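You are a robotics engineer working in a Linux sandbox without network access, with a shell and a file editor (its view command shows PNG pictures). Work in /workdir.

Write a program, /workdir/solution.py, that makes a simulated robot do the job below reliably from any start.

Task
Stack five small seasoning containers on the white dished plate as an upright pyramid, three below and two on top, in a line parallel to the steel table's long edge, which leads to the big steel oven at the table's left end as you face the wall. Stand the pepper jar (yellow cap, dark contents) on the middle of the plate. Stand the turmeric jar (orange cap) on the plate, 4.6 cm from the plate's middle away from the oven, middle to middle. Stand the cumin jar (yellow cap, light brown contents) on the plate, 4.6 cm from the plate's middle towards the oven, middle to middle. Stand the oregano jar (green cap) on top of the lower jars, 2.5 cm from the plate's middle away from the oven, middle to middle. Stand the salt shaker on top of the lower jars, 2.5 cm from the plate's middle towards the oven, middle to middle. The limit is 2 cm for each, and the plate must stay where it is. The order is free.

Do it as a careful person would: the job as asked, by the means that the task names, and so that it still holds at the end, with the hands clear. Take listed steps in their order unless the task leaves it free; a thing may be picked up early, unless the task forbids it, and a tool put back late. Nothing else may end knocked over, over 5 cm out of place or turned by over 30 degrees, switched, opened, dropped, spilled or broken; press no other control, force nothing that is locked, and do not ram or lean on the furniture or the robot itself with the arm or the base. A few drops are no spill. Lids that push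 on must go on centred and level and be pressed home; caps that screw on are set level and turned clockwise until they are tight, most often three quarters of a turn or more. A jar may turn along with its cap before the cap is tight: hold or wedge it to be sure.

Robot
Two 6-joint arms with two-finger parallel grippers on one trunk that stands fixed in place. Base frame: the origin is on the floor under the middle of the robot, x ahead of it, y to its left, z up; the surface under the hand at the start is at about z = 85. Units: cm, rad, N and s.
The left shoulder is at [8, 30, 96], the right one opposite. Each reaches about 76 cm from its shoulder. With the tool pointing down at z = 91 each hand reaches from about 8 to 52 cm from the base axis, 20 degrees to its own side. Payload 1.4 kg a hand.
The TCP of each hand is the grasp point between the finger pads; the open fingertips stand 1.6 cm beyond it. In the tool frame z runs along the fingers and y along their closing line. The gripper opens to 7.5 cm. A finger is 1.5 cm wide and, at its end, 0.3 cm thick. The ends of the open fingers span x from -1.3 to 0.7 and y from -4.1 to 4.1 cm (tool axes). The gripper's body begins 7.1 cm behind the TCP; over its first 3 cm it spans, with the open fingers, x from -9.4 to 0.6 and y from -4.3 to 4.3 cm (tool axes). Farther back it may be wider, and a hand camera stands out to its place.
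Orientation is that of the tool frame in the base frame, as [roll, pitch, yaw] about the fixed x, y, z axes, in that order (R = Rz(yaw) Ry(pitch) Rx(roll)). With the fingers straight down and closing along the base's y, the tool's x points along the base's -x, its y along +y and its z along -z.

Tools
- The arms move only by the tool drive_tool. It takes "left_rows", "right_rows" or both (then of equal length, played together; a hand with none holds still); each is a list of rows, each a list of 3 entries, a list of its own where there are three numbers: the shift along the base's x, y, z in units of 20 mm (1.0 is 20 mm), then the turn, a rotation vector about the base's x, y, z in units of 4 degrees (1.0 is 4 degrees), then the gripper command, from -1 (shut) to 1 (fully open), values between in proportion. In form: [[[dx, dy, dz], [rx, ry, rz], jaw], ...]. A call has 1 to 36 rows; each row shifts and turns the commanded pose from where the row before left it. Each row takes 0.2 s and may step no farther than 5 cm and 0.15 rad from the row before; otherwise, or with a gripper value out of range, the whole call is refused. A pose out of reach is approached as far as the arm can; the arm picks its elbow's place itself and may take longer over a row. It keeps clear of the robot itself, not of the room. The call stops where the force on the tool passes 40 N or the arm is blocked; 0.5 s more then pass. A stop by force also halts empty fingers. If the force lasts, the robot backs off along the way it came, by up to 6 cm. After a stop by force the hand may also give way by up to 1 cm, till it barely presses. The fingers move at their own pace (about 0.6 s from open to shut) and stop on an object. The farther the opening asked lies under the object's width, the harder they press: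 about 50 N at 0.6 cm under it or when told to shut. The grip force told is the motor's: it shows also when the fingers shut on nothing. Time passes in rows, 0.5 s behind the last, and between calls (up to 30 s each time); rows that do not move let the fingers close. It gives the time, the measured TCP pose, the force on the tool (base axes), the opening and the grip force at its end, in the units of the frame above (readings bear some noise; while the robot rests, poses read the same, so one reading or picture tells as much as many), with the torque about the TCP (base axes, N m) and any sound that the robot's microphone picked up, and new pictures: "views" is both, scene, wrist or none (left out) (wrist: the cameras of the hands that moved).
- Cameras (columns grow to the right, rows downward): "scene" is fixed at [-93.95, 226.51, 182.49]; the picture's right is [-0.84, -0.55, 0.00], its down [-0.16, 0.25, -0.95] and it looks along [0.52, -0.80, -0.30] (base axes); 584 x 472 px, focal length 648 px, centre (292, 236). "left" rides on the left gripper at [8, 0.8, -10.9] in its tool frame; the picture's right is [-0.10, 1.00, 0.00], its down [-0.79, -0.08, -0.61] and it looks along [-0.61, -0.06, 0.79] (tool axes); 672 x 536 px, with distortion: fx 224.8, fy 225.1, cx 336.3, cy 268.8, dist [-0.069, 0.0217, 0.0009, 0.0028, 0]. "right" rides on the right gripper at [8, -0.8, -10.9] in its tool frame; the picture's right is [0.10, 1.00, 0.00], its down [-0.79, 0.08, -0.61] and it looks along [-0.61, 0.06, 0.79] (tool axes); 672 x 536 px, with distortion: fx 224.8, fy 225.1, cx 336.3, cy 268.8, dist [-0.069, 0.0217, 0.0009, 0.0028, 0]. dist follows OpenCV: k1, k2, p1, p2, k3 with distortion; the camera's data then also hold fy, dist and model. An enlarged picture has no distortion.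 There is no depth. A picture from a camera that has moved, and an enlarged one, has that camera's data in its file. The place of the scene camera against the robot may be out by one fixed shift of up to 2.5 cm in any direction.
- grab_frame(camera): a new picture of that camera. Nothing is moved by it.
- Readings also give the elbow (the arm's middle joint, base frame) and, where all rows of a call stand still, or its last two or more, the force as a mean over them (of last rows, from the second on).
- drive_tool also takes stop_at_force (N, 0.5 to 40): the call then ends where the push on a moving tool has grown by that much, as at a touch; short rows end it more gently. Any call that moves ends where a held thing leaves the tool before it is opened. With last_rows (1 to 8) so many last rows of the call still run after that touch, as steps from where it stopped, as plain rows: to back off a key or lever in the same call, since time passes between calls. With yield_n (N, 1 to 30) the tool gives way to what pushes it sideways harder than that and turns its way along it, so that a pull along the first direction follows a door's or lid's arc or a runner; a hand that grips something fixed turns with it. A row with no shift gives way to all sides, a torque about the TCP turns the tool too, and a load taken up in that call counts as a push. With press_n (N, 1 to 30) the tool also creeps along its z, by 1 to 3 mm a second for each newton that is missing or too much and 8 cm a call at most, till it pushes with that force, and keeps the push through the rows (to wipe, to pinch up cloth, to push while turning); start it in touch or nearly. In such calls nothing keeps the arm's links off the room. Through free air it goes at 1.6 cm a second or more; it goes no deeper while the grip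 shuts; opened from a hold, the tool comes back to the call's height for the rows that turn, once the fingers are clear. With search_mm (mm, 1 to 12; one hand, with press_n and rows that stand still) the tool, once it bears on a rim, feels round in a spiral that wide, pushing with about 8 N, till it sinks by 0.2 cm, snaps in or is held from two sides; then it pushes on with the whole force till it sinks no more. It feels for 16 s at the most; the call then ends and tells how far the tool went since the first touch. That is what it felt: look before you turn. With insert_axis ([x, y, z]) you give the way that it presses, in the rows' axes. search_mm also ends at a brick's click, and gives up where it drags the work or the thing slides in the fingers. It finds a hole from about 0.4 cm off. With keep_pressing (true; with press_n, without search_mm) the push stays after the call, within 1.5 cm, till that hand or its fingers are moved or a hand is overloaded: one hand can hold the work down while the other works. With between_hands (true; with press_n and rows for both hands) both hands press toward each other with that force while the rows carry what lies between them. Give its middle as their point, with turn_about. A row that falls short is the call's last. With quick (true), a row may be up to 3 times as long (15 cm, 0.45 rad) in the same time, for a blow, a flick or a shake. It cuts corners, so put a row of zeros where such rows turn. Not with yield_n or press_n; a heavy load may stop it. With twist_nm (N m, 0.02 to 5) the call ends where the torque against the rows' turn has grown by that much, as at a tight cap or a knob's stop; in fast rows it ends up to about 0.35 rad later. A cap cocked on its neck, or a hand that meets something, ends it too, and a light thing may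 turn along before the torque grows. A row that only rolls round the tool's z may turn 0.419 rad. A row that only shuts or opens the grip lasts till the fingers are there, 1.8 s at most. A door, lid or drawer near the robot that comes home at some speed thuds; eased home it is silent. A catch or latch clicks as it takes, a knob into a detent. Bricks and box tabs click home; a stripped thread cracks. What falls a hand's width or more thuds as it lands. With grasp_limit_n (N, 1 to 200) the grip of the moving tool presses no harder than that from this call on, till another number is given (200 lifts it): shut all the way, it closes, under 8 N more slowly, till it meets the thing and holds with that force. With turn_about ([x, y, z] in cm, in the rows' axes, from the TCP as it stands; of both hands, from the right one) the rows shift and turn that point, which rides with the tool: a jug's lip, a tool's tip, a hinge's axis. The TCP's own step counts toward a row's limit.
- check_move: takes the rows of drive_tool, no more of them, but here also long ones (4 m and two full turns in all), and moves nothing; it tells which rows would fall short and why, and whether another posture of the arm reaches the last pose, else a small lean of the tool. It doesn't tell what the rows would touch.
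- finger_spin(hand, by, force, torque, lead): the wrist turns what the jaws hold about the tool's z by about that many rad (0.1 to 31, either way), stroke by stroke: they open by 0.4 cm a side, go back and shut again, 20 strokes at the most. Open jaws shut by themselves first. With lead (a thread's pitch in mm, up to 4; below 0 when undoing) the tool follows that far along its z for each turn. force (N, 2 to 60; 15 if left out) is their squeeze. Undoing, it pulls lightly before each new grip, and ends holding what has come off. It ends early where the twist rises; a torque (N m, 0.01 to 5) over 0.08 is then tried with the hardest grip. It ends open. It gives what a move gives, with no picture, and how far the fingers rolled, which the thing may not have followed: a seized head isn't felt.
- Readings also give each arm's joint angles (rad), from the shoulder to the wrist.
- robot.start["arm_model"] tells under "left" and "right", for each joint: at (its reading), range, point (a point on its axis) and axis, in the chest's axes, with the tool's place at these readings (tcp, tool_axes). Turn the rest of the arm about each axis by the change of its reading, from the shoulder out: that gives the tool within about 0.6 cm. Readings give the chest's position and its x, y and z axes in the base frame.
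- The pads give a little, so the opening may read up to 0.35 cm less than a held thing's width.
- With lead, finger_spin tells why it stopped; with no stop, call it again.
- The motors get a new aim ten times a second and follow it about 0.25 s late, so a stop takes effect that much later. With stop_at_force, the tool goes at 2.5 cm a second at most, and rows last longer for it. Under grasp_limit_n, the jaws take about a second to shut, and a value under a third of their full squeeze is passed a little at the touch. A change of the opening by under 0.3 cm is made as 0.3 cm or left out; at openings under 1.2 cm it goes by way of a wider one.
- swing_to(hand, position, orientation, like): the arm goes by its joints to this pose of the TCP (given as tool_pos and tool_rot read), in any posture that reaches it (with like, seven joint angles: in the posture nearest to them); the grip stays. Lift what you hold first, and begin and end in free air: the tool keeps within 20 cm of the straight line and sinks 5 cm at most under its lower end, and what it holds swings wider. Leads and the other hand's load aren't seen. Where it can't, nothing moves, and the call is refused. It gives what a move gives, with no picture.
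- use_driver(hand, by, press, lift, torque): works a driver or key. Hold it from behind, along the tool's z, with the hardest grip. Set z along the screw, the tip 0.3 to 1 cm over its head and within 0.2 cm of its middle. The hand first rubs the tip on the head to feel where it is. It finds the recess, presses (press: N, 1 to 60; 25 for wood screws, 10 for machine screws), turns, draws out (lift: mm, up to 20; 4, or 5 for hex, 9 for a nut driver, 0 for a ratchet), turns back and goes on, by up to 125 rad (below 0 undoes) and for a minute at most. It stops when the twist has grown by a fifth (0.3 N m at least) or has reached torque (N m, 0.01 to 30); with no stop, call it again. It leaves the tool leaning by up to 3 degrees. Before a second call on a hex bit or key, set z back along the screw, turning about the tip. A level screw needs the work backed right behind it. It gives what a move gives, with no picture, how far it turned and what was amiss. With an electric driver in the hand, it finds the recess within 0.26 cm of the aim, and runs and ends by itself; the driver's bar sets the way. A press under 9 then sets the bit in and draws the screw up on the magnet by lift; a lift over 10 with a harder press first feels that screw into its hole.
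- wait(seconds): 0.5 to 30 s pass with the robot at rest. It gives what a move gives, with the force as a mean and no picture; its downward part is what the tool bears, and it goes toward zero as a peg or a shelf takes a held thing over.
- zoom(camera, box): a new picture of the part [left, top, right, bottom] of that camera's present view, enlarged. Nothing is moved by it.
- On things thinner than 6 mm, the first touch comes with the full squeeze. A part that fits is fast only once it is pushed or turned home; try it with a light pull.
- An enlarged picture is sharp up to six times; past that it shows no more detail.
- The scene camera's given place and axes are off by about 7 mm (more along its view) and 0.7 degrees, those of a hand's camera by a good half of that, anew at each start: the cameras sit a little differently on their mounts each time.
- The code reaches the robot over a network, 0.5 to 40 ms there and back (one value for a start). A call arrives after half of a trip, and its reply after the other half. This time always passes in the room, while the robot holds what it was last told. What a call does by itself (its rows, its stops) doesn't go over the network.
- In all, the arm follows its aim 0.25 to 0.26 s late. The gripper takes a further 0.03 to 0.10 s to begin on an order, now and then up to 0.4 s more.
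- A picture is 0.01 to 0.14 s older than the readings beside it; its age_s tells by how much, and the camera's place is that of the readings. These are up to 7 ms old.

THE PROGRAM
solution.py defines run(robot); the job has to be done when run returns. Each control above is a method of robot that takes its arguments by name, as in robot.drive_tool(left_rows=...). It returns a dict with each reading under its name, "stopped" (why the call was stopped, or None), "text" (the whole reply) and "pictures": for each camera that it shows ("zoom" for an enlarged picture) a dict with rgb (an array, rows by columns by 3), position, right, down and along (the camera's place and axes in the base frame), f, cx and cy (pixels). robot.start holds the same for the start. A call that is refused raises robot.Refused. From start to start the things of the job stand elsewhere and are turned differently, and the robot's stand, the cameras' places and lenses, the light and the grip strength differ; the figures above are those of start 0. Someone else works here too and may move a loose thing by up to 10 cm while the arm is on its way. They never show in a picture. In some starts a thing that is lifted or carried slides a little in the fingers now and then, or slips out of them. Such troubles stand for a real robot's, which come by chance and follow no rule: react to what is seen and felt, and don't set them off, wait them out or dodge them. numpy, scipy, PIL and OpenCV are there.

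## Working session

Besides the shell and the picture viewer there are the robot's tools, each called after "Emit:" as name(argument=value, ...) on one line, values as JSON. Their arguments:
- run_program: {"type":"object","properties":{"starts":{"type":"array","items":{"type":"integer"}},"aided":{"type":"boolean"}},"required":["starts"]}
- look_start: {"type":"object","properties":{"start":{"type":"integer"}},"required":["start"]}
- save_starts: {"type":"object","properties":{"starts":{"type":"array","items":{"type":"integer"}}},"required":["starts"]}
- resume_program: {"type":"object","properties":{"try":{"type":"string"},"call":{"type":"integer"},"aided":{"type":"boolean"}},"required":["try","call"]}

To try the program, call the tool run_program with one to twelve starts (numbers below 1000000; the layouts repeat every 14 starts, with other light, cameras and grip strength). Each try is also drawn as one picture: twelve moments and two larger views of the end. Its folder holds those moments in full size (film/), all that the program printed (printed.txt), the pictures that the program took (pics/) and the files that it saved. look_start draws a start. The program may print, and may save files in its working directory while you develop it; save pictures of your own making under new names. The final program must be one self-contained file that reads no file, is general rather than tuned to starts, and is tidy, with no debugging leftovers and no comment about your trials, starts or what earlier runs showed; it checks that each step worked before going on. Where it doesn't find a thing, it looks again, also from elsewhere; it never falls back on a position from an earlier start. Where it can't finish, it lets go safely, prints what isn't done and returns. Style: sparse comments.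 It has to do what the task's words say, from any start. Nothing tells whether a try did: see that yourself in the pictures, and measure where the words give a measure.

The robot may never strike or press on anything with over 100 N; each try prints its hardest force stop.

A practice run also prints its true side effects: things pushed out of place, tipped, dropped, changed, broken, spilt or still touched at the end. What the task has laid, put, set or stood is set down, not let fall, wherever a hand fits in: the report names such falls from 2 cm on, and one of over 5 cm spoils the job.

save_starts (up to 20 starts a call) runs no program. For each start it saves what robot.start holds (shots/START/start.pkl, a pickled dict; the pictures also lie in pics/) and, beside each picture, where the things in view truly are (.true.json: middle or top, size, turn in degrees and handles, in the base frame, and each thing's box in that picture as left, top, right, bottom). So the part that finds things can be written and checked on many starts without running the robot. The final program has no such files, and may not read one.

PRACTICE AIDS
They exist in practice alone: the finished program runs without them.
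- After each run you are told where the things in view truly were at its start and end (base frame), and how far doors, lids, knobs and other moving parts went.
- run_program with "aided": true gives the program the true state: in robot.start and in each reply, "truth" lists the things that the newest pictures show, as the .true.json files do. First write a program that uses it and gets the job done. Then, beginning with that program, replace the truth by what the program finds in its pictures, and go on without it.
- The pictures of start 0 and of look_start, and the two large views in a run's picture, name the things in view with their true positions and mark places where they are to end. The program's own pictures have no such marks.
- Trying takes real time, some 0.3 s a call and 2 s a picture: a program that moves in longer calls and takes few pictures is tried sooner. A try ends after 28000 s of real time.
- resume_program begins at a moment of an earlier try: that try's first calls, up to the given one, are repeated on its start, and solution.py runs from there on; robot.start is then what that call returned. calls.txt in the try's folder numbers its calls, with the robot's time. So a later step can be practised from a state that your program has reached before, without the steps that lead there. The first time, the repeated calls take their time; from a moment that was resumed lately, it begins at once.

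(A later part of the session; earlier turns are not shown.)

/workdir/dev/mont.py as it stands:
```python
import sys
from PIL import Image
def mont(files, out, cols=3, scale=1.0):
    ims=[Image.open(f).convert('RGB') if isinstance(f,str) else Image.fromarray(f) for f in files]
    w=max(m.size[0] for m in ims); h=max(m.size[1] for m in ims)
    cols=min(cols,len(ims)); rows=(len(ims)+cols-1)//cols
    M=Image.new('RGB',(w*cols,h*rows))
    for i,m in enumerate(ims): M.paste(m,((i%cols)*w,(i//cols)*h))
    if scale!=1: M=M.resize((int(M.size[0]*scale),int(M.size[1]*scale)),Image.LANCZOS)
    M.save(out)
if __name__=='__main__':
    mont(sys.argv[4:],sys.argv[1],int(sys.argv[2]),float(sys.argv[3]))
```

```bash
cd /workdir && sed -n 288,440p src/c_world.py
```

```text
            start, errors, tolerance = self.state.copy(), offsets, np.hypot(noise, doubt)
            for _ in range(4):
                weights = good / (1 + (errors / (1.5 * tolerance)) ** 2) ** 2 / (noise ** 2 + 0.3 * (tolerance - noise) ** 2) / shared
                self.state = start
                cov = self.solve(prior, slopes, offsets, weights)
                errors = offsets - slopes @ (self.state - start)
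                tolerance = noise + 0.5 * (tolerance - noise)
            view.arm.aim(view)
        return cov, self.find_edges(view, things, cov)

    @staticmethod
    def judge(found):
        """For each thing that should show: the share of its outlines that does."""
        hits, totals = {}, {}
        for thing, outline, in_sight, _, offsets, noise, _, good in found:
            share = np.mean(good & (abs(offsets) < 0.4 + 2.5 * noise))
            weight = outline.worth * min(2 * in_sight, 1) * (share if outline.optional else 1)
            hits[thing] = hits.get(thing, 0) + weight * share
            totals[thing] = totals.get(thing, 0) + weight
        return {thing: hits[thing] / total for thing, total in totals.items() if total > 1.1}

    def recall(self, view):
        """Take the arms to be where they were in this picture."""
        for arm, reading in zip(self.arms, view.readings):
            arm.read, arm.width = reading
        view.arm.aim(view)

    def align(self, views):
        """First fit: the caps' places and the arms' calibration, from the colour patches of all views."""
        capped = [thing for thing in self.things if thing.colour]
        for thing in capped:
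            spots = [spot for view in views for spot in self.cap_feet(view, thing)]
            for foot, _ in sorted(spots, key=lambda spot: -spot[1]):
                if not any(other.colour == thing.colour and np.linalg.norm(other.foot - foot) < 12 for other in self.known()):
                    thing.put(foot, spread=(8.0, 8.0, 0.02))
                    break
        prior, cov = self.state.copy(), self.cov
        for tolerance in (40, 30, 20, 14, 10, 7, 5, 4):
            rows = []
            for view in views:
                self.recall(view)
                for thing in self.in_view(view):
                    middle, pixel, area = self.cap_spot(view, thing)
                    errors = [centre - pixel for centre, size in view.patches[thing.colour] if 0.3 < size / area < 2.5]
                    if errors:
                        error = min(errors, key=np.linalg.norm)
                        weight = 1 / (4 + 0.01 * area) / (1 + error @ error / tolerance ** 2) ** 2
                        rows.append((self.slopes(view, thing, np.array([middle, middle]), np.eye(2)), error, [weight] * 2))
            if rows:
                cov = self.solve(prior, *map(np.concatenate, zip(*rows)))
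        self.cov = 0.96 * cov + 0.04 * self.cov

    def save(self):
        return self.state.copy(), self.cov.copy(), [dict(vars(thing)) for thing in self.things]

    def restore(self, saved):
        self.state, self.cov = saved[0].copy(), saved[1].copy()
        for thing, values in zip(self.things, saved[2]):
            vars(thing).update(values)

    def fit(self, view):
        """Fit the estimate to a picture, leaving out what does not show. Returns how well each thing showed (0 to 1)."""
        self.recall(view)
        prior, things, failed = self.state.copy(), self.in_view(view), {}
        while True:
            cov = self.fit_caps(view, prior, self.match_caps(view, things))
            cov, found = self.fit_edges(view, prior, things, cov, 4)
            shares = self.judge(found)
            if min(shares.values(), default=1) >= SEEN:
                self.cov = cov
                return {**shares, **failed}
            failed.update({thing: share for thing, share in shares.items() if share < SEEN})
            things = [thing for thing in things if thing not in failed]
            self.state = prior.copy()
            view.arm.aim(view)

    def guesses(self, view, thing, others):
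        """Changes to the estimate that might explain why a thing did not show as expected."""
        if thing.holder:
            return [partial(thing.slide, distance) for distance in (0.0, 1.2, 2.4, 3.6)]
        guesses = [partial(thing.loosen, (0.8, 0.8, 0.05), 2.0)] * (thing in self.in_view(view))
        if others is not None:
            for foot, axis, spread in self.candidates(view, thing, others):
                if not thing.known or np.linalg.norm(foot - thing.foot) > 1.5:
                    guesses.append(partial(thing.find_at, foot, axis, spread))
        return guesses

    def observe(self, view, others=None):
        """Update from one picture and return the things seen.

        Given a list of other recent views, missing things are also sought elsewhere.
        """
        self.recall(view)
        for arm in self.arms:
            arm.refresh_play()
        for thing in self.known():
            thing.loosen((0.2, 0.05, 0.2) if thing.holder else (0.03, 0.03, 0.0), 2.5 if thing.holder else 0.0)
        self.forget(self.bloom, 0.0)
        self.cov[self.bloom, self.bloom] = 0.2 ** 2
        prior = self.save()
        shares, result = self.fit(view), self.save()
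        for thing in [None] + self.things:
            self.restore(result)
            self.recall(view)
            if not thing:
                guesses = [view.arm.loosen] if sum(shares.values()) < 0.7 * len(shares) else []
            elif shares.get(thing, not thing.missing) < SURE:
                guesses = self.guesses(view, thing, others if shares.get(thing, 0) < SEEN else None)
            else:
                continue
            base = prior
            for guess in guesses:
                self.restore(base)
                guess()
                changed, trial = self.save(), self.fit(view)
                gain = sum(share - shares.get(each, 0 if each is thing else share) for each, share in trial.items())
                if gain > 0.15 and trial.get(thing, not thing) >= SURE:
                    prior, shares, result = changed, trial, self.save()
        self.restore(result)
        self.recall(view)
        for thing, share in shares.items():
            thing.misses = 0 if share >= SEEN else thing.misses + 1
        seen = {thing: share for thing, share in shares.items() if share >= SEEN}
        labels = self.draw(view, self.in_view(view))[0]
        for jar in seen.keys() & {self.pepper, self.cumin}:
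            jar.note_contents(view, labels)
        self.shares = shares
        return set(seen)

    def take_stock(self):
        """Name the yellow-capped jars (the pepper is the darker), and note how far the table is known to reach."""
        if np.median(self.pepper.shades) > np.median(self.cumin.shades):
            self.pepper, self.cumin = self.cumin, self.pepper
            self.pepper.name, self.cumin.name = 'pepper', 'cumin'
        for thing in self.known():
            if thing.upright:
                radius = min(thing.radius, 6.0)
                self.extent = np.minimum(self.extent[0], thing.foot[:2] - radius), np.maximum(self.extent[1], thing.foot[:2] + radius)

    @staticmethod
    def held_at(thing):
        """How far up a held thing the fingers are."""
        foot, axis = thing.local()
        return -foot @ axis

    def ground(self, point):
        """The point on the table or the plate below a point."""
        on_plate = self.plate.known and np.linalg.norm((point - self.plate.foot)[:2]) < PLATE_RIM[0] - 1
        return np.r_[point[:2], TABLE + PLATE_FLOOR * on_plate]

    def cap_feet(self, view, thing):
        """Places where a patch of the right colour and size could be its cap, with the patch's area."""
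        self.recall(view)
```

```bash
cd /workdir && cat dev/n.sh; ls runs; W=200 dev/n.sh 013_start15 95 135 "drive"; echo ======; W=200 dev/n.sh 013_start11 22 60 "xxxx"
```

```text
#!/bin/bash
# n.sh run from to [grep -v pattern]
awk -v a=${2:-0} -v b=${3:-99999} '{n=substr($1,2)+0} n>=a && n<=b' /workdir/runs/$1/notes.txt | grep -v -E "${4:-zzzz}" | cut -c1-${W:-200} | sed 's/  */ /g; s/-0\.0\b/0/g; s/\b0\.0\b/0/g'
002_start10
003_start10
004_start13
004_start2
004_start6
006_start10
007_start2
008_start2
009_start0
009_start4
009_start6
009_start8
010_start1
010_start2
010_start4
010_start8
011_start4
012_start1
012_start2
012_start3
012_start5
013_start11
013_start12
013_start15
013_start5
013_start7
013_start9
[95 136s] obs 44 l cum 0.6 -0.9,0.6,0
[99 142s] >> place (cumin,,(pepper),1.)
[100 142s] obs 45 l cum* 0.7 0.8,0.9,-1.1 t7/0
[101 145s] delivery (cumin,[57.61 22.22 85.62]) -> (1.33,-60.)
[101 145s] route (left,[ 57.23 25.04 96.29 47.15 -60. ],cumin) -> [[ 52.75 42.44 94.66 49.06 -28.48] [ 56.8 28.43 96.29 47.15 -54.95] [ 57.23 25.04 96.29 47.15 -60. ]]
[103 152s] obs 46 l pep 0.9 -1.0,0.4,0 | cum* 0.4 0.5,-0.8,-1.3 t3/4 | tur 1.0 -1.0,0.4,0 | ore 0.7 -1.0,0.4,0 | sal 0.7 -1.1,0.4,0 | tim 1.0 -1.0,0.5,0 | pla 0.9 -1.1,0.5,0
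[104 152s] obs 47 r z pep 1.0 -1.1,0.4,0 | cum* 0.1 0.4,-0.8,-1.3 t3/4 | tur 1.0 -1.0,0.4,0 | ore 1.0 -0.9,0.3,0 | sal 0.8 -1.1,0.4,0 | pla 1.0 -1.0,0.5,0
[104 152s] !! the cumin is not seen in the hand
[105 155s] >> set_aside (cumin)
[105 155s] delivery (cumin,[54.02 41.18 85. ]) -> (1.37,12.)
[105 155s] >> place (cumin,)
[106 155s] obs 48 l pep 0.9 -1.0,0.4,0 | cum* 0.7 0.4,-0.7,-1.1 t3/4 | tur 1.0 -1.0,0.4,0 | ore 0.7 -0.9,0.3,0 | sal 0.7 -1.1,0.4,0 | tim 1.0 -1.0,0.5,0 | pla 0.9 -1.0,0.5,0
[106 155s] delivery (cumin,[54.02 41.18 85. ]) -> (1.37,12.)
[106 155s] route (left,[52.93 41.14 94.6 47.95 12. ],cumin) -> [[52.93 41.14 94.6 47.95 12. ]]
[108 160s] obs 49 l pep 0.9 -1.0,0.4,0 | cum* 0.7 0.7,0.1,-1.0 t1/6 | tur 1.0 -1.0,0.4,0 | sal 0.7 -1.1,0.4,0 | tim 0.9 -1.0,0.5,0 | pla 0.9 -1.0,0.4,0
[110 163s] obs 50 l pep 1.0 -1.0,0.4,0 | cum* 0.8 1.1,0.7,-1.2 t2/6 | tim 1.0 -1.0,0.5,0 | pla 0.9 -1.0,0.5,0
[111 163s] obs 51 r z pep 1.0 -1.0,0.4,0 | cum* 0.1 1.1,0.7,-1.3 t2/6 | tur 1.0 -1.0,0.4,0 | ore 1.0 -0.9,0.3,0 | sal 0.9 -1.1,0.3,0 | pla 1.0 -1.0,0.4,0
[113 166s] obs 52 l pep 1.0 -1.0,0.3,0 | cum* 0.7 0.8,0.7,-1.0 t1/5 | sal 0.8 -1.0,0.3,0.1 | tim 1.0 -0.9,0.5,0
[114 166s] obs 53 r z pep 1.0 -1.0,0.3,0 | cum* 0.2 0.8,0.7,-1.0 t1/5 | tur 1.0 -1.0,0.4,0 | ore 1.0 -0.9,0.3,0 | sal 0.8 -1.1,0.3,0.1 | pla 1.0 -1.0,0.4,0
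[119 171s] obs 54 l pep 0.9 -1.0,0.3,0 | cum* 0.8 0.8,0.6,-1.1 t1/6 | tim 1.0 -0.9,0.5,0 | pla 1.0 -1.0,0.4,0
[120 171s] obs 55 r z pep 1.0 -1.0,0.4,0 | cum* 0.2 0.8,0.6,-1.1 t1/6 | tur 1.0 -1.0,0.4,0 | ore 1.0 -0.9,0.3,0 | sal 0.8 -1.1,0.3,0.1 | pla 1.0 -1.0,0.4,0
[122 173s] obs 56 l pep 1.0 -1.1,0.4,0 | cum* 0.8 1.2,0.7,-1.3 t3/6 | sal 0.8 -1.1,0.4,0.1 | tim 1.0 -0.9,0.5,0
[123 173s] obs 57 r z pep 1.0 -1.1,0.4,0 | cum* 0.1 1.2,0.7,-1.3 t3/6 | tur 1.0 -1.0,0.4,0 | ore 1.0 -0.9,0.3,0 | sal 0.8 -1.1,0.3,0.1 | pla 1.0 -1.0,0.4,0
[123 173s] >> release (cumin,85.)
[123 173s] widest (left,[52.58 40.94 91.91 48.12 11.81],cumin,4.1,(0.9,1.4,2.,2.8)) -> 6.9
[124 176s] >> withdraw (left)
[128 181s] obs 58 l pep 1.0 -1.0,0.4,0 | cum 0.9 -0.7,0.4,0 t4/0 | tur 1.0 -1.0,0.4,0 | sal 1.0 -1.0,0.3,0.1 | tim 1.0 -0.9,0.5,0 | pla 1.0 -1.0,0.4,0
[129 181s] obs 59 r z pep 1.0 -1.0,0.4,0 | cum 0.7 -0.8,0.4,0 t4/0 | tur 1.0 -1.0,0.4,0 | ore 1.0 -0.9,0.3,0 | sal 0.8 -1.0,0.3,0.1 | pla 1.0 -1.0,0.4,0
[129 181s] >> withdraw (left)
[130 182s] >> withdraw (right)
[131 183s] route (left,[ 36. 38. 111. 56. -30.]) -> [[ 36. 38. 111. 56. -30.]]
[132 187s] transfer (cumin,[52.56 40.67 85.02],[57.64 22.2 85.62]) -> (1.11,left,5.2,4.25,55.,-36.)
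[132 187s] >> pick (cumin,(1.11,left,5.2,4.25,55.,-36.))
[132 187s] route (left,[ 46.69 44.71 102.5 55. -36. ]) -> [[ 46.69 44.71 102.5 55. -36. ]]
[134 189s] obs 60 l pep 0.8 -1.0,0.4,0 | cum 0.7 -0.9,0.2,0 t4/0 | tur 1.0 -1.0,0.4,0 | ore 0.5 -0.9,0.3,0 | sal 0.8 -1.0,0.3,0.1 | tim 0.9 -0.9,0.5,0 | pla 0.9 -1.0,0.4,0
[134 189s] widest (left,[ 51.81 40.7 90.21 55. -36. ],cumin,4.25,(1.6,2.2,3.2)) -> 7.45
======
[22 36s] drive r 13 [ 53.2 -31.94 93.46 51.06 0.03] w 7.51 F [-0.9, -0.4, 2.1] 
[23 36s] obs 13 r pep 0.7 -0.6,-0.1,0 | tur 0.9 0,-0.3,0 | ore 0.9 -0.1,0,0 | tim 1.0 -0.2,0.2,0 | pla 1.0 -0.7,0,0 t1/0
[24 39s] drive r 11 [ 56.74 -31.87 90.14 50.53 -0.21] w 7.51 F [-4.2, -0.8, -1.2] 
[25 39s] obs 14 r pep 0.6 -0.4,-0.1,0 | tur 0.7 0,-0.3,0 | ore 0.9 -0.1,0,0 | tim 1.0 -0.2,0.2,0 | pla 0.8 -0.6,0,0 t1/0
[26 41s] drive r 2 [ 57.23 -31.89 90.48 51.46 0.03] w 4.22 F [-5.2, -0.3, -0.6] 
[27 42s] drive r 6 [ 56.3 -31.87 91.08 48.65 -0.13] w 4.22 F [1.7, -0.2, -4.3] 
[28 45s] drive r 5 [ 57.6 -31.77 93.32 52.43 0.45] w 3.66 F [-0.7, 0.5, 0] stopped in row 5 (right hand): the held thing left the tool; the commanded pose is now the measured one 
[28 45s] !! the right arm was stopped: stopped in row 5 (right hand): the held thing left the tool; the commanded pose is now the measured one
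[28 45s] >> withdraw (left)
[29 46s] drive l 2 [ 34.8 37.69 109.95 53.75 -29.47] w 7.51 F [0.9, -0.3, -0.1] 
[30 46s] drive r 2 [ 57.6 -31.77 93.32 52.43 0.45] w 3.66 F [-0.2, -0.5, 0.1] 
[30 46s] >> set_aside (pepper)
[30 46s] delivery (pepper,[ 57.78 -31.67 85. ]) -> (1.39,0.)
[30 46s] >> place (pepper,)
[31 46s] obs 15 r pep* 0.8 0,-0.1,0.1 t4/1 | tur 0.9 0,-0.2,0 | tim 0.9 -0.2,0.2,0 | pla 1.0 -0.6,-0.1,0 t1/0
[32 49s] drive r 5 [ 57.12 -31.49 94.06 50.39 0.57] w 3.66 F [0.5, 0.5, -3.3] 
[33 50s] drive r 4 [ 57.64 -31.65 95.16 51.96 0.34] w 3.66 F [-0.2, -0.5, -3.5] 
[33 50s] delivery (pepper,[ 57.78 -31.67 85. ]) -> (1.39,0.)
[33 50s] route (right,[ 58.34 -31.68 95.2 48.25 0. ],pepper) -> [[ 58.34 -31.68 95.2 48.25 0. ]]
[34 52s] drive r 4 [ 58.32 -31.66 95.54 48.95 -0.29] w 3.66 F [-3.2, -0.9, -1.5] 
[35 52s] obs 16 r pep* 0.8 0,0.1,0.2 t2/4 | tur 0.9 0,-0.2,0 | tim 1.0 -0.2,0.2,0 | pla 1.0 -0.6,-0.1,0 t1/0
[36 52s] obs 17 l z pep* 1.0 -0.3,0.3,0 t5/4 | tur 0.9 -0.1,-0.1,0 | ore 0.8 -0.2,0.1,0 | pla 0.7 -0.6,0.1,0 t1/0
[37 54s] drive r 7 [ 58.33 -31.9 93.99 52.93 0.21] w 3.66 F [5.1, 1.4, -0.8] 
[38 54s] obs 18 r pep* 0.8 -0.4,0.1,-0.1 t2/0 | tur 1.0 -0.1,-0.1,0 | tim 1.0 -0.2,0.4,0 | pla 1.0 -0.7,0.1,0 t1/0
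[39 54s] obs 19 l z pep* 1.0 -0.3,0.2,-0.1 t2/0 | tur 0.8 -0.1,0,0 | ore 0.8 -0.2,0.1,0 | pla 0.7 -0.7,0.2,0 t1/0
[40 55s] drive r 3 [ 58.3 -32.02 93.82 53.53 0.05] w 3.66 F [4.1, 0.3, -1.1] 
[41 55s] obs 20 r pep* 0.8 -0.5,0.1,0 t2/0 | tur 0.9 -0.1,-0.1,0 | tim 0.9 -0.3,0.4,0 | pla 1.0 -0.6,0.1,0 t1/0
[42 55s] obs 21 l z pep* 0.9 -0.4,0.3,0 t1/0 | tur 0.9 -0.1,0,0 | ore 0.8 -0.3,0.3,0 | pla 0.7 -0.6,0.2,0 t1/0
[43 57s] drive r 4 [ 58.34 -31.94 93.48 54.44 -0.05] w 3.66 F [3.2, -0.8, 0] 
[44 57s] obs 22 r pep* 0.8 -0.5,0.2,0 t1/1 | tur 0.9 -0.1,0,0 | tim 0.9 -0.3,0.5,0 | pla 1.0 -0.6,0.2,0 t1/0
[45 57s] obs 23 l z pep* 1.0 -0.4,0.3,0 t2/1 | tur 0.9 -0.2,0.1,0 | ore 0.9 -0.3,0.3,0 | pla 0.8 -0.6,0.3,0 t1/0
[46 58s] drive r 3 [ 58.32 -31.97 93.4 54.36 -0.03] w 3.66 F [-0.5, 0, -0.1] 
[47 58s] obs 24 r pep* 0.8 -0.4,0.3,-0.1 t1/1 | tur 0.9 -0.2,0.1,0 | tim 1.0 -0.3,0.6,0 | pla 1.0 -0.6,0.3,0 t1/0
[48 58s] obs 25 l z pep* 1.0 -0.3,0.4,-0.1 t2/1 | tur 0.9 -0.2,0.2,0 | ore 0.8 -0.4,0.3,0 | pla 0.8 -0.6,0.3,0 t1/0
[49 60s] drive r 3 [ 58.35 -31.93 93.21 54.23 -0.03] w 3.66 F [-3.8, 0.1, -0.8] 
[50 60s] obs 26 r pep* 0.8 -0.5,0.3,0 t1/1 | tur 0.9 -0.2,0.2,0 | tim 0.9 -0.3,0.6,0 | pla 1.0 -0.6,0.3,0 t1/0
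[51 60s] obs 27 l z pep* 1.0 -0.4,0.4,0 t1/1 | tur 0.9 -0.2,0.2,0 | ore 0.9 -0.4,0.4,0 | pla 0.9 -0.6,0.4,0 t1/0
[51 60s] >> release (pepper,85.)
[51 60s] widest (right,[ 58.34 -31.9 93.21 54.16 -0.04],pepper,3.66,(0.9,1.4,2.,2.8)) -> 6.46
[52 61s] drive r 2 [ 58.46 -31.86 93.32 54.58 0.07] w 6.47 F [-3.4, 0, 0.5] 
[52 61s] >> withdraw (right)
[53 64s] drive r 11 [ 55.31 -31.91 97.04 55.55 0.01] w 6.47 F [4.4, 0.8, -0.3] 
[54 65s] drive r 5 [ 51.9 -31.94 102.33 54.51 0.08] w 6.47 F [-0.5, 0.4, -2.4] 
[55 66s] drive r 2 [ 51.86 -31.92 102.34 54.44 -0.07] w 7.47 F [0.6, -0.6, -2.6] 
[56 66s] obs 28 r pep 0.9 -0.5,0.5,0 t1/0 | tur 1.0 -0.1,0.4,0 | ore 0.8 -0.2,0.5,0 | tim 1.0 -0.2,0.8,0 | pla 1.0 -0.5,0.5,0 t1/0
[57 66s] obs 29 l z pep 1.0 -0.4,0.5,0 t1/0 | tur 0.9 -0.2,0.4,0 | ore 0.8 -0.4,0.5,0 | pla 0.9 -0.6,0.5,0 t1/0
[57 66s] >> withdraw (right)
[58 68s] drive r 2 [ 51.95 -31.85 102.26 54.37 -0.01] w 7.47 F [0.4, -0.2, -2.0] 
[58 68s] route (right,[ 36. -38. 111. 56. 30.]) -> [[ 36. -38. 111. 56. 30.]]
[59 70s] drive r 11 [ 36.17 -38.19 111.08 56.06 29.96] w 7.47 F [-1.4, 4.8, -4.5] 
[59 70s] transfer (pepper,[ 57.78 -31.65 84.97],[ 51.22 -15.11 85.62]) -> (1.36,right,5.2,4.25,51.,6.)
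[59 70s] >> pick (pepper,(1.36,right,5.2,4.25,51.,6.))
[59 70s] route (right,[ 51.12 -32.4 102.5 51. 6. ]) -> [[ 51.12 -32.4 102.5 51. 6. ]]
[60 73s] drive r 11 [ 50.99 -32.43 102.77 51.65 6.28] w 7.47 F [-3.0, -1.1, -1.4] 
```

```bash
cd /workdir && W=200 dev/n.sh 013_start15 84 104 "zzz"; cat dev/t22.py; cat dev/dbg.py
```

```text
[84 117s] obs 40 r pep 1.0 -1.0,0.4,0 | cum 0.8 -1.2,0.5,0 | tur 0.9 -1.0,0.4,0 | sal 0.8 -1.1,0.4,0 | tim 0.9 -1.0,0.6,0 | pla 1.0 -1.0,0.5,0
[85 117s] obs 41 l z pep 1.0 -1.0,0.4,0 | tur 1.0 -1.0,0.4,0 | ore 0.8 -0.9,0.4,0 | tim 1.0 -1.0,0.5,0 | pla 1.0 -1.0,0.5,0
[85 117s] >> withdraw (left)
[86 118s] drive l 2 [ 36.29 38.39 111.25 56.05 -29.63] w 7.47 F [-0.9, -3.6, -2.8] 
[86 118s] >> withdraw (right)
[87 119s] drive r 2 [ 56.48 6.7 105.13 76.12 78.46] w 7.5 F [0.7, 1.0, -1.2] 
[87 119s] route (right,[ 36. -38. 111. 56. 30.]) -> [[ 36. -38. 111. 56. 30.]]
[88 125s] drive r 27 [ 36.22 -38.28 111.41 56.03 30.3 ] w 7.5 F [-1.0, 2.4, -3.0] 
[88 125s] transfer (cumin,[69.14 41.65 85. ],[57.63 22.23 85.62]) -> (1.11,left,5.2,4.25,55.,12.)
[88 125s] >> pick (cumin,(1.11,left,5.2,4.25,55.,12.))
[88 125s] route (left,[ 62.47 40.25 102.5 55. 12. ]) -> [[ 62.47 40.25 102.5 55. 12. ]]
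[89 129s] drive l 16 [ 62.44 40.31 103.05 55.86 12.14] w 7.47 F [-7.4, -0.5, -3.6] 
[90 129s] obs 42 l cum 0.9 -1.2,0.4,0 | tim 1.0 -1.0,0.5,0
[90 129s] widest (left,[68.77 41.58 90.2 55. 12. ],cumin,4.25,(1.6,2.2,3.2)) -> 7.45
[91 130s] drive l 2 [ 62.51 40.31 103.21 56.12 12.25] w 7.47 F [-6.2, -0.7, -2.2] 
[92 133s] drive l 14 [65.18 40.71 93.58 55.05 11.86] w 7.47 F [0.6, 0.8, 1.5] 
[93 133s] obs 43 l cum 0.8 -0.9,0.6,0
[94 136s] drive l 12 [69.23 41.74 90.24 54.92 11.87] w 7.47 F [-7.7, -2.6, -0.2] 
[95 136s] obs 44 l cum 0.6 -0.9,0.6,0
[96 138s] drive l 2 [69.23 41.68 90.16 54.84 11.61] w 4.12 F [-5.0, -1.8, 0.3] 
[97 140s] drive l 6 [68.87 41.6 91.4 53.21 11.8 ] w 4.1 F [-4.7, -1.5, -1.8] 
[98 141s] drive l 3 [69.13 41.67 91.76 54.14 11.38] w 4.1 F [3.4, 0, -1.7] 
[99 142s] drive l 3 [69.31 41.72 91.97 54.66 11.61] w 4.1 F [6.4, 1.1, -2.3] 
[99 142s] >> place (cumin,,(pepper),1.)
[100 142s] obs 45 l cum* 0.7 0.8,0.9,-1.1 t7/0
[101 145s] drive l 7 [69.2 41.69 94.66 54.46 11.76] w 4.1 F [-2.4, -0.7, -4.1] 
[101 145s] delivery (cumin,[57.61 22.22 85.62]) -> (1.33,-60.)
[101 145s] route (left,[ 57.23 25.04 96.29 47.15 -60. ],cumin) -> [[ 52.75 42.44 94.66 49.06 -28.48] [ 56.8 28.43 96.29 47.15 -54.95] [ 57.23 25.04 96.29 47.15 -60. ]]
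[102 152s] drive l 32 [ 52.81 42.36 95.49 49.84 -28.35] w 4.1 F [3.8, 2.2, -1.8] 
[103 152s] obs 46 l pep 0.9 -1.0,0.4,0 | cum* 0.4 0.5,-0.8,-1.3 t3/4 | tur 1.0 -1.0,0.4,0 | ore 0.7 -1.0,0.4,0 | sal 0.7 -1.1,0.4,0 | tim 1.0 -1.0,0.5,0 | pla 0.9 -1.1,0.5,0
[104 152s] obs 47 r z pep 1.0 -1.1,0.4,0 | cum* 0.1 0.4,-0.8,-1.3 t3/4 | tur 1.0 -1.0,0.4,0 | ore 1.0 -0.9,0.3,0 | sal 0.8 -1.1,0.4,0 | pla 1.0 -1.0,0.5,0
[104 152s] !! the cumin is not seen in the hand
import sys; sys.path.insert(0,'/workdir/dev')
from dbg import *
R=Run(sys.argv[1]); i=int(sys.argv[2]); W,v=R.at(i); ims=[]
fit=World.fit
def f(self,view):
    r=fit(self,view); print(brief(r),[ (t.local()[0],angle_between(t.pose()[1],UP).round(1)) for t in self.things if t.holder]); self.recall(view); ims.append(overlay(self,view,1,gamma=0.8)); return r
World.fit=f
W.observe(v,[] if len(sys.argv)>3 else None)
ims=ims[:6]; ims+=[ims[0]*0]*(-len(ims)%3)
Image.fromarray(np.vstack([np.hstack(ims[k:k+3]) for k in range(0,len(ims),3)])).save('/tmp/o.png')
import sys, pickle, json, time
sys.path.insert(0,'/workdir/dev')
from mont import mont
def load(parts='abc'):
    import glob
    g={}
    src=''.join(open(f).read() for f in sorted(glob.glob('/workdir/src/[%s]_*.py'%parts)))
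    open('/tmp/_src.py','w').write(src)
    exec(compile(src,'/tmp/_src.py','exec'),g); return g
globals().update(load('abcdefg'))
np.set_printoptions(precision=2, suppress=True, linewidth=170)
def truth_of(start):
    th = {}
    for c in ['scene', 'left', 'right']:
        for t in json.load(open(f'/workdir/shots/{start%14}/pics/000_{c}.true.json'))['things']:
            if 'centre' in t: th[(t['name'], tuple(t['centre']))] = t
    return list(th.values())
def overlay(W,view,k=2,crop=None,gamma=0.7):
    im=cv2.resize((255*np.clip(view.rgb/255,0,1)**gamma).astype(np.uint8),None,fx=k,fy=k,interpolation=cv2.INTER_CUBIC)
    for t in W.in_view(view):
        for pts,n,*_ in t.outlines(view):
            for u in view.project(pts): cv2.circle(im,tuple(np.int32(((u+.5)*k-.5)*4)),4,(255,0,255) if not t.misses else (0,255,255),-1,cv2.LINE_AA,2)
    if crop: im=im[crop[1]*k:crop[3]*k,crop[0]*k:crop[2]*k]
    return im
def err(W,truth):
    out=[]
    for t in W.things:
        if not t.known: out.append(t.name[:3]+' ?'); continue
        nm={'salt':'salt shaker','plate':'side plate','timer':'kitchen timer'}.get(t.name,'spice jar')
        c=[np.array(x['centre'][:2])-t.foot[:2] for x in truth if x['name']==nm]
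        out.append(t.name[:3]+(' %5.2f %5.2f'%tuple(-min(c,key=np.linalg.norm)) if c else ' -'))
    return ' | '.join(out)
import glob, os
from PIL import Image
def pictures(run):
    out=[]
    for f in sorted(glob.glob(run+'/pics/*.png')):
        n,cam=os.path.basename(f)[:-4].split('_')
        d=json.load(open(f[:-4]+'.json')); d['file']=f; out.append((int(n),cam,d))
    return out
def rgb(d): return {**d,'rgb':np.array(Image.open(d['file']).convert('RGB'))}
def start_of(s): return pickle.load(open(f'/workdir/shots/{s}/start.pkl','rb'))
def errl(W,s):
    from layouts import layout
    L=layout(s); out=[]
    for t in W.things:
        if not t.known: out.append(t.name[:3]+' ?'); continue
        c=[np.array(L[k])-t.foot[:2] for k in (('pepper','cumin') if t.colour=='yellow' else (t.name,)) if k in L]
        out.append(t.name[:3]+('!' if t.misses else ' ')+('%5.2f %5.2f'%tuple(-min(c,key=np.linalg.norm)) if c else ' -'))
    return ' | '.join(out)
class Run:
        s.path=path if path.startswith('/') else '/workdir/runs/'+path; s.log=pickle.load(open(s.path+'/log.pkl','rb')); P=pictures(s.path)
        s.start=dict(s.log['start']); s.start['pictures']={c:{**s.start['pictures'][c],'rgb':rgb(d)['rgb']} for n,c,d in P if n==0 and c in s.start['pictures']}
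        s.files=[d['file'] for n,c,d in P if n>0]
        s.pics=[p for _,_,r in s.log['calls'] for p in r['pictures'].values()]
    def picture(s,k): return {**s.pics[k],'rgb':np.array(Image.open(s.files[k]).convert('RGB'))}
    def at(s,i):
        o=s.log['obs'][i]; W=World(s.start); arms={a.hand:a for a in W.arms}
        n=min(len(W.state),len(o['state'])); W.state[:n]=o['state'][:n]; W.cov[:n,:n]=o['cov'][:n,:n]
        for t,(name,ax,h,k,m) in zip(W.things,o['things']):
            t.name,t.rest_axis,t.holder,t.known,t.misses=name,ax,arms.get(h),k,m; setattr(W,name,t)
        for a,(p,c) in zip(W.arms,o['arms']): a.pictured_at,a.camera_shift=p,c
        v=arms[o['hand']].view_of(s.picture(o['number'])); v.readings=o['readings']; v.truth=o['truth']; W.recall(v)
        return W,v
def brief(r): return ' '.join('%s %.2f'%(t.name[:3],x) for t,x in r.items())
```

```bash
cd /workdir && python dev/t22.py 013_start15 45
```

```text
cum 0.54 [(array([ 4.28, -0.28,  3.04]), np.float64(0.9))]
cum 0.54 [(array([ 4.28, -0.28,  3.04]), np.float64(0.9))]
cum 0.69 [(array([ 5.45, -0.35,  1.97]), np.float64(12.4))]
cum 0.46 [(array([ 4.51, -0.21,  4.5 ]), np.float64(0.9))]
cum 0.69 [(array([ 4.9 , -0.18,  6.  ]), np.float64(7.4))]
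cum 0.20 [(array([7.01, 0.02, 5.26]), np.float64(0.3))]
```

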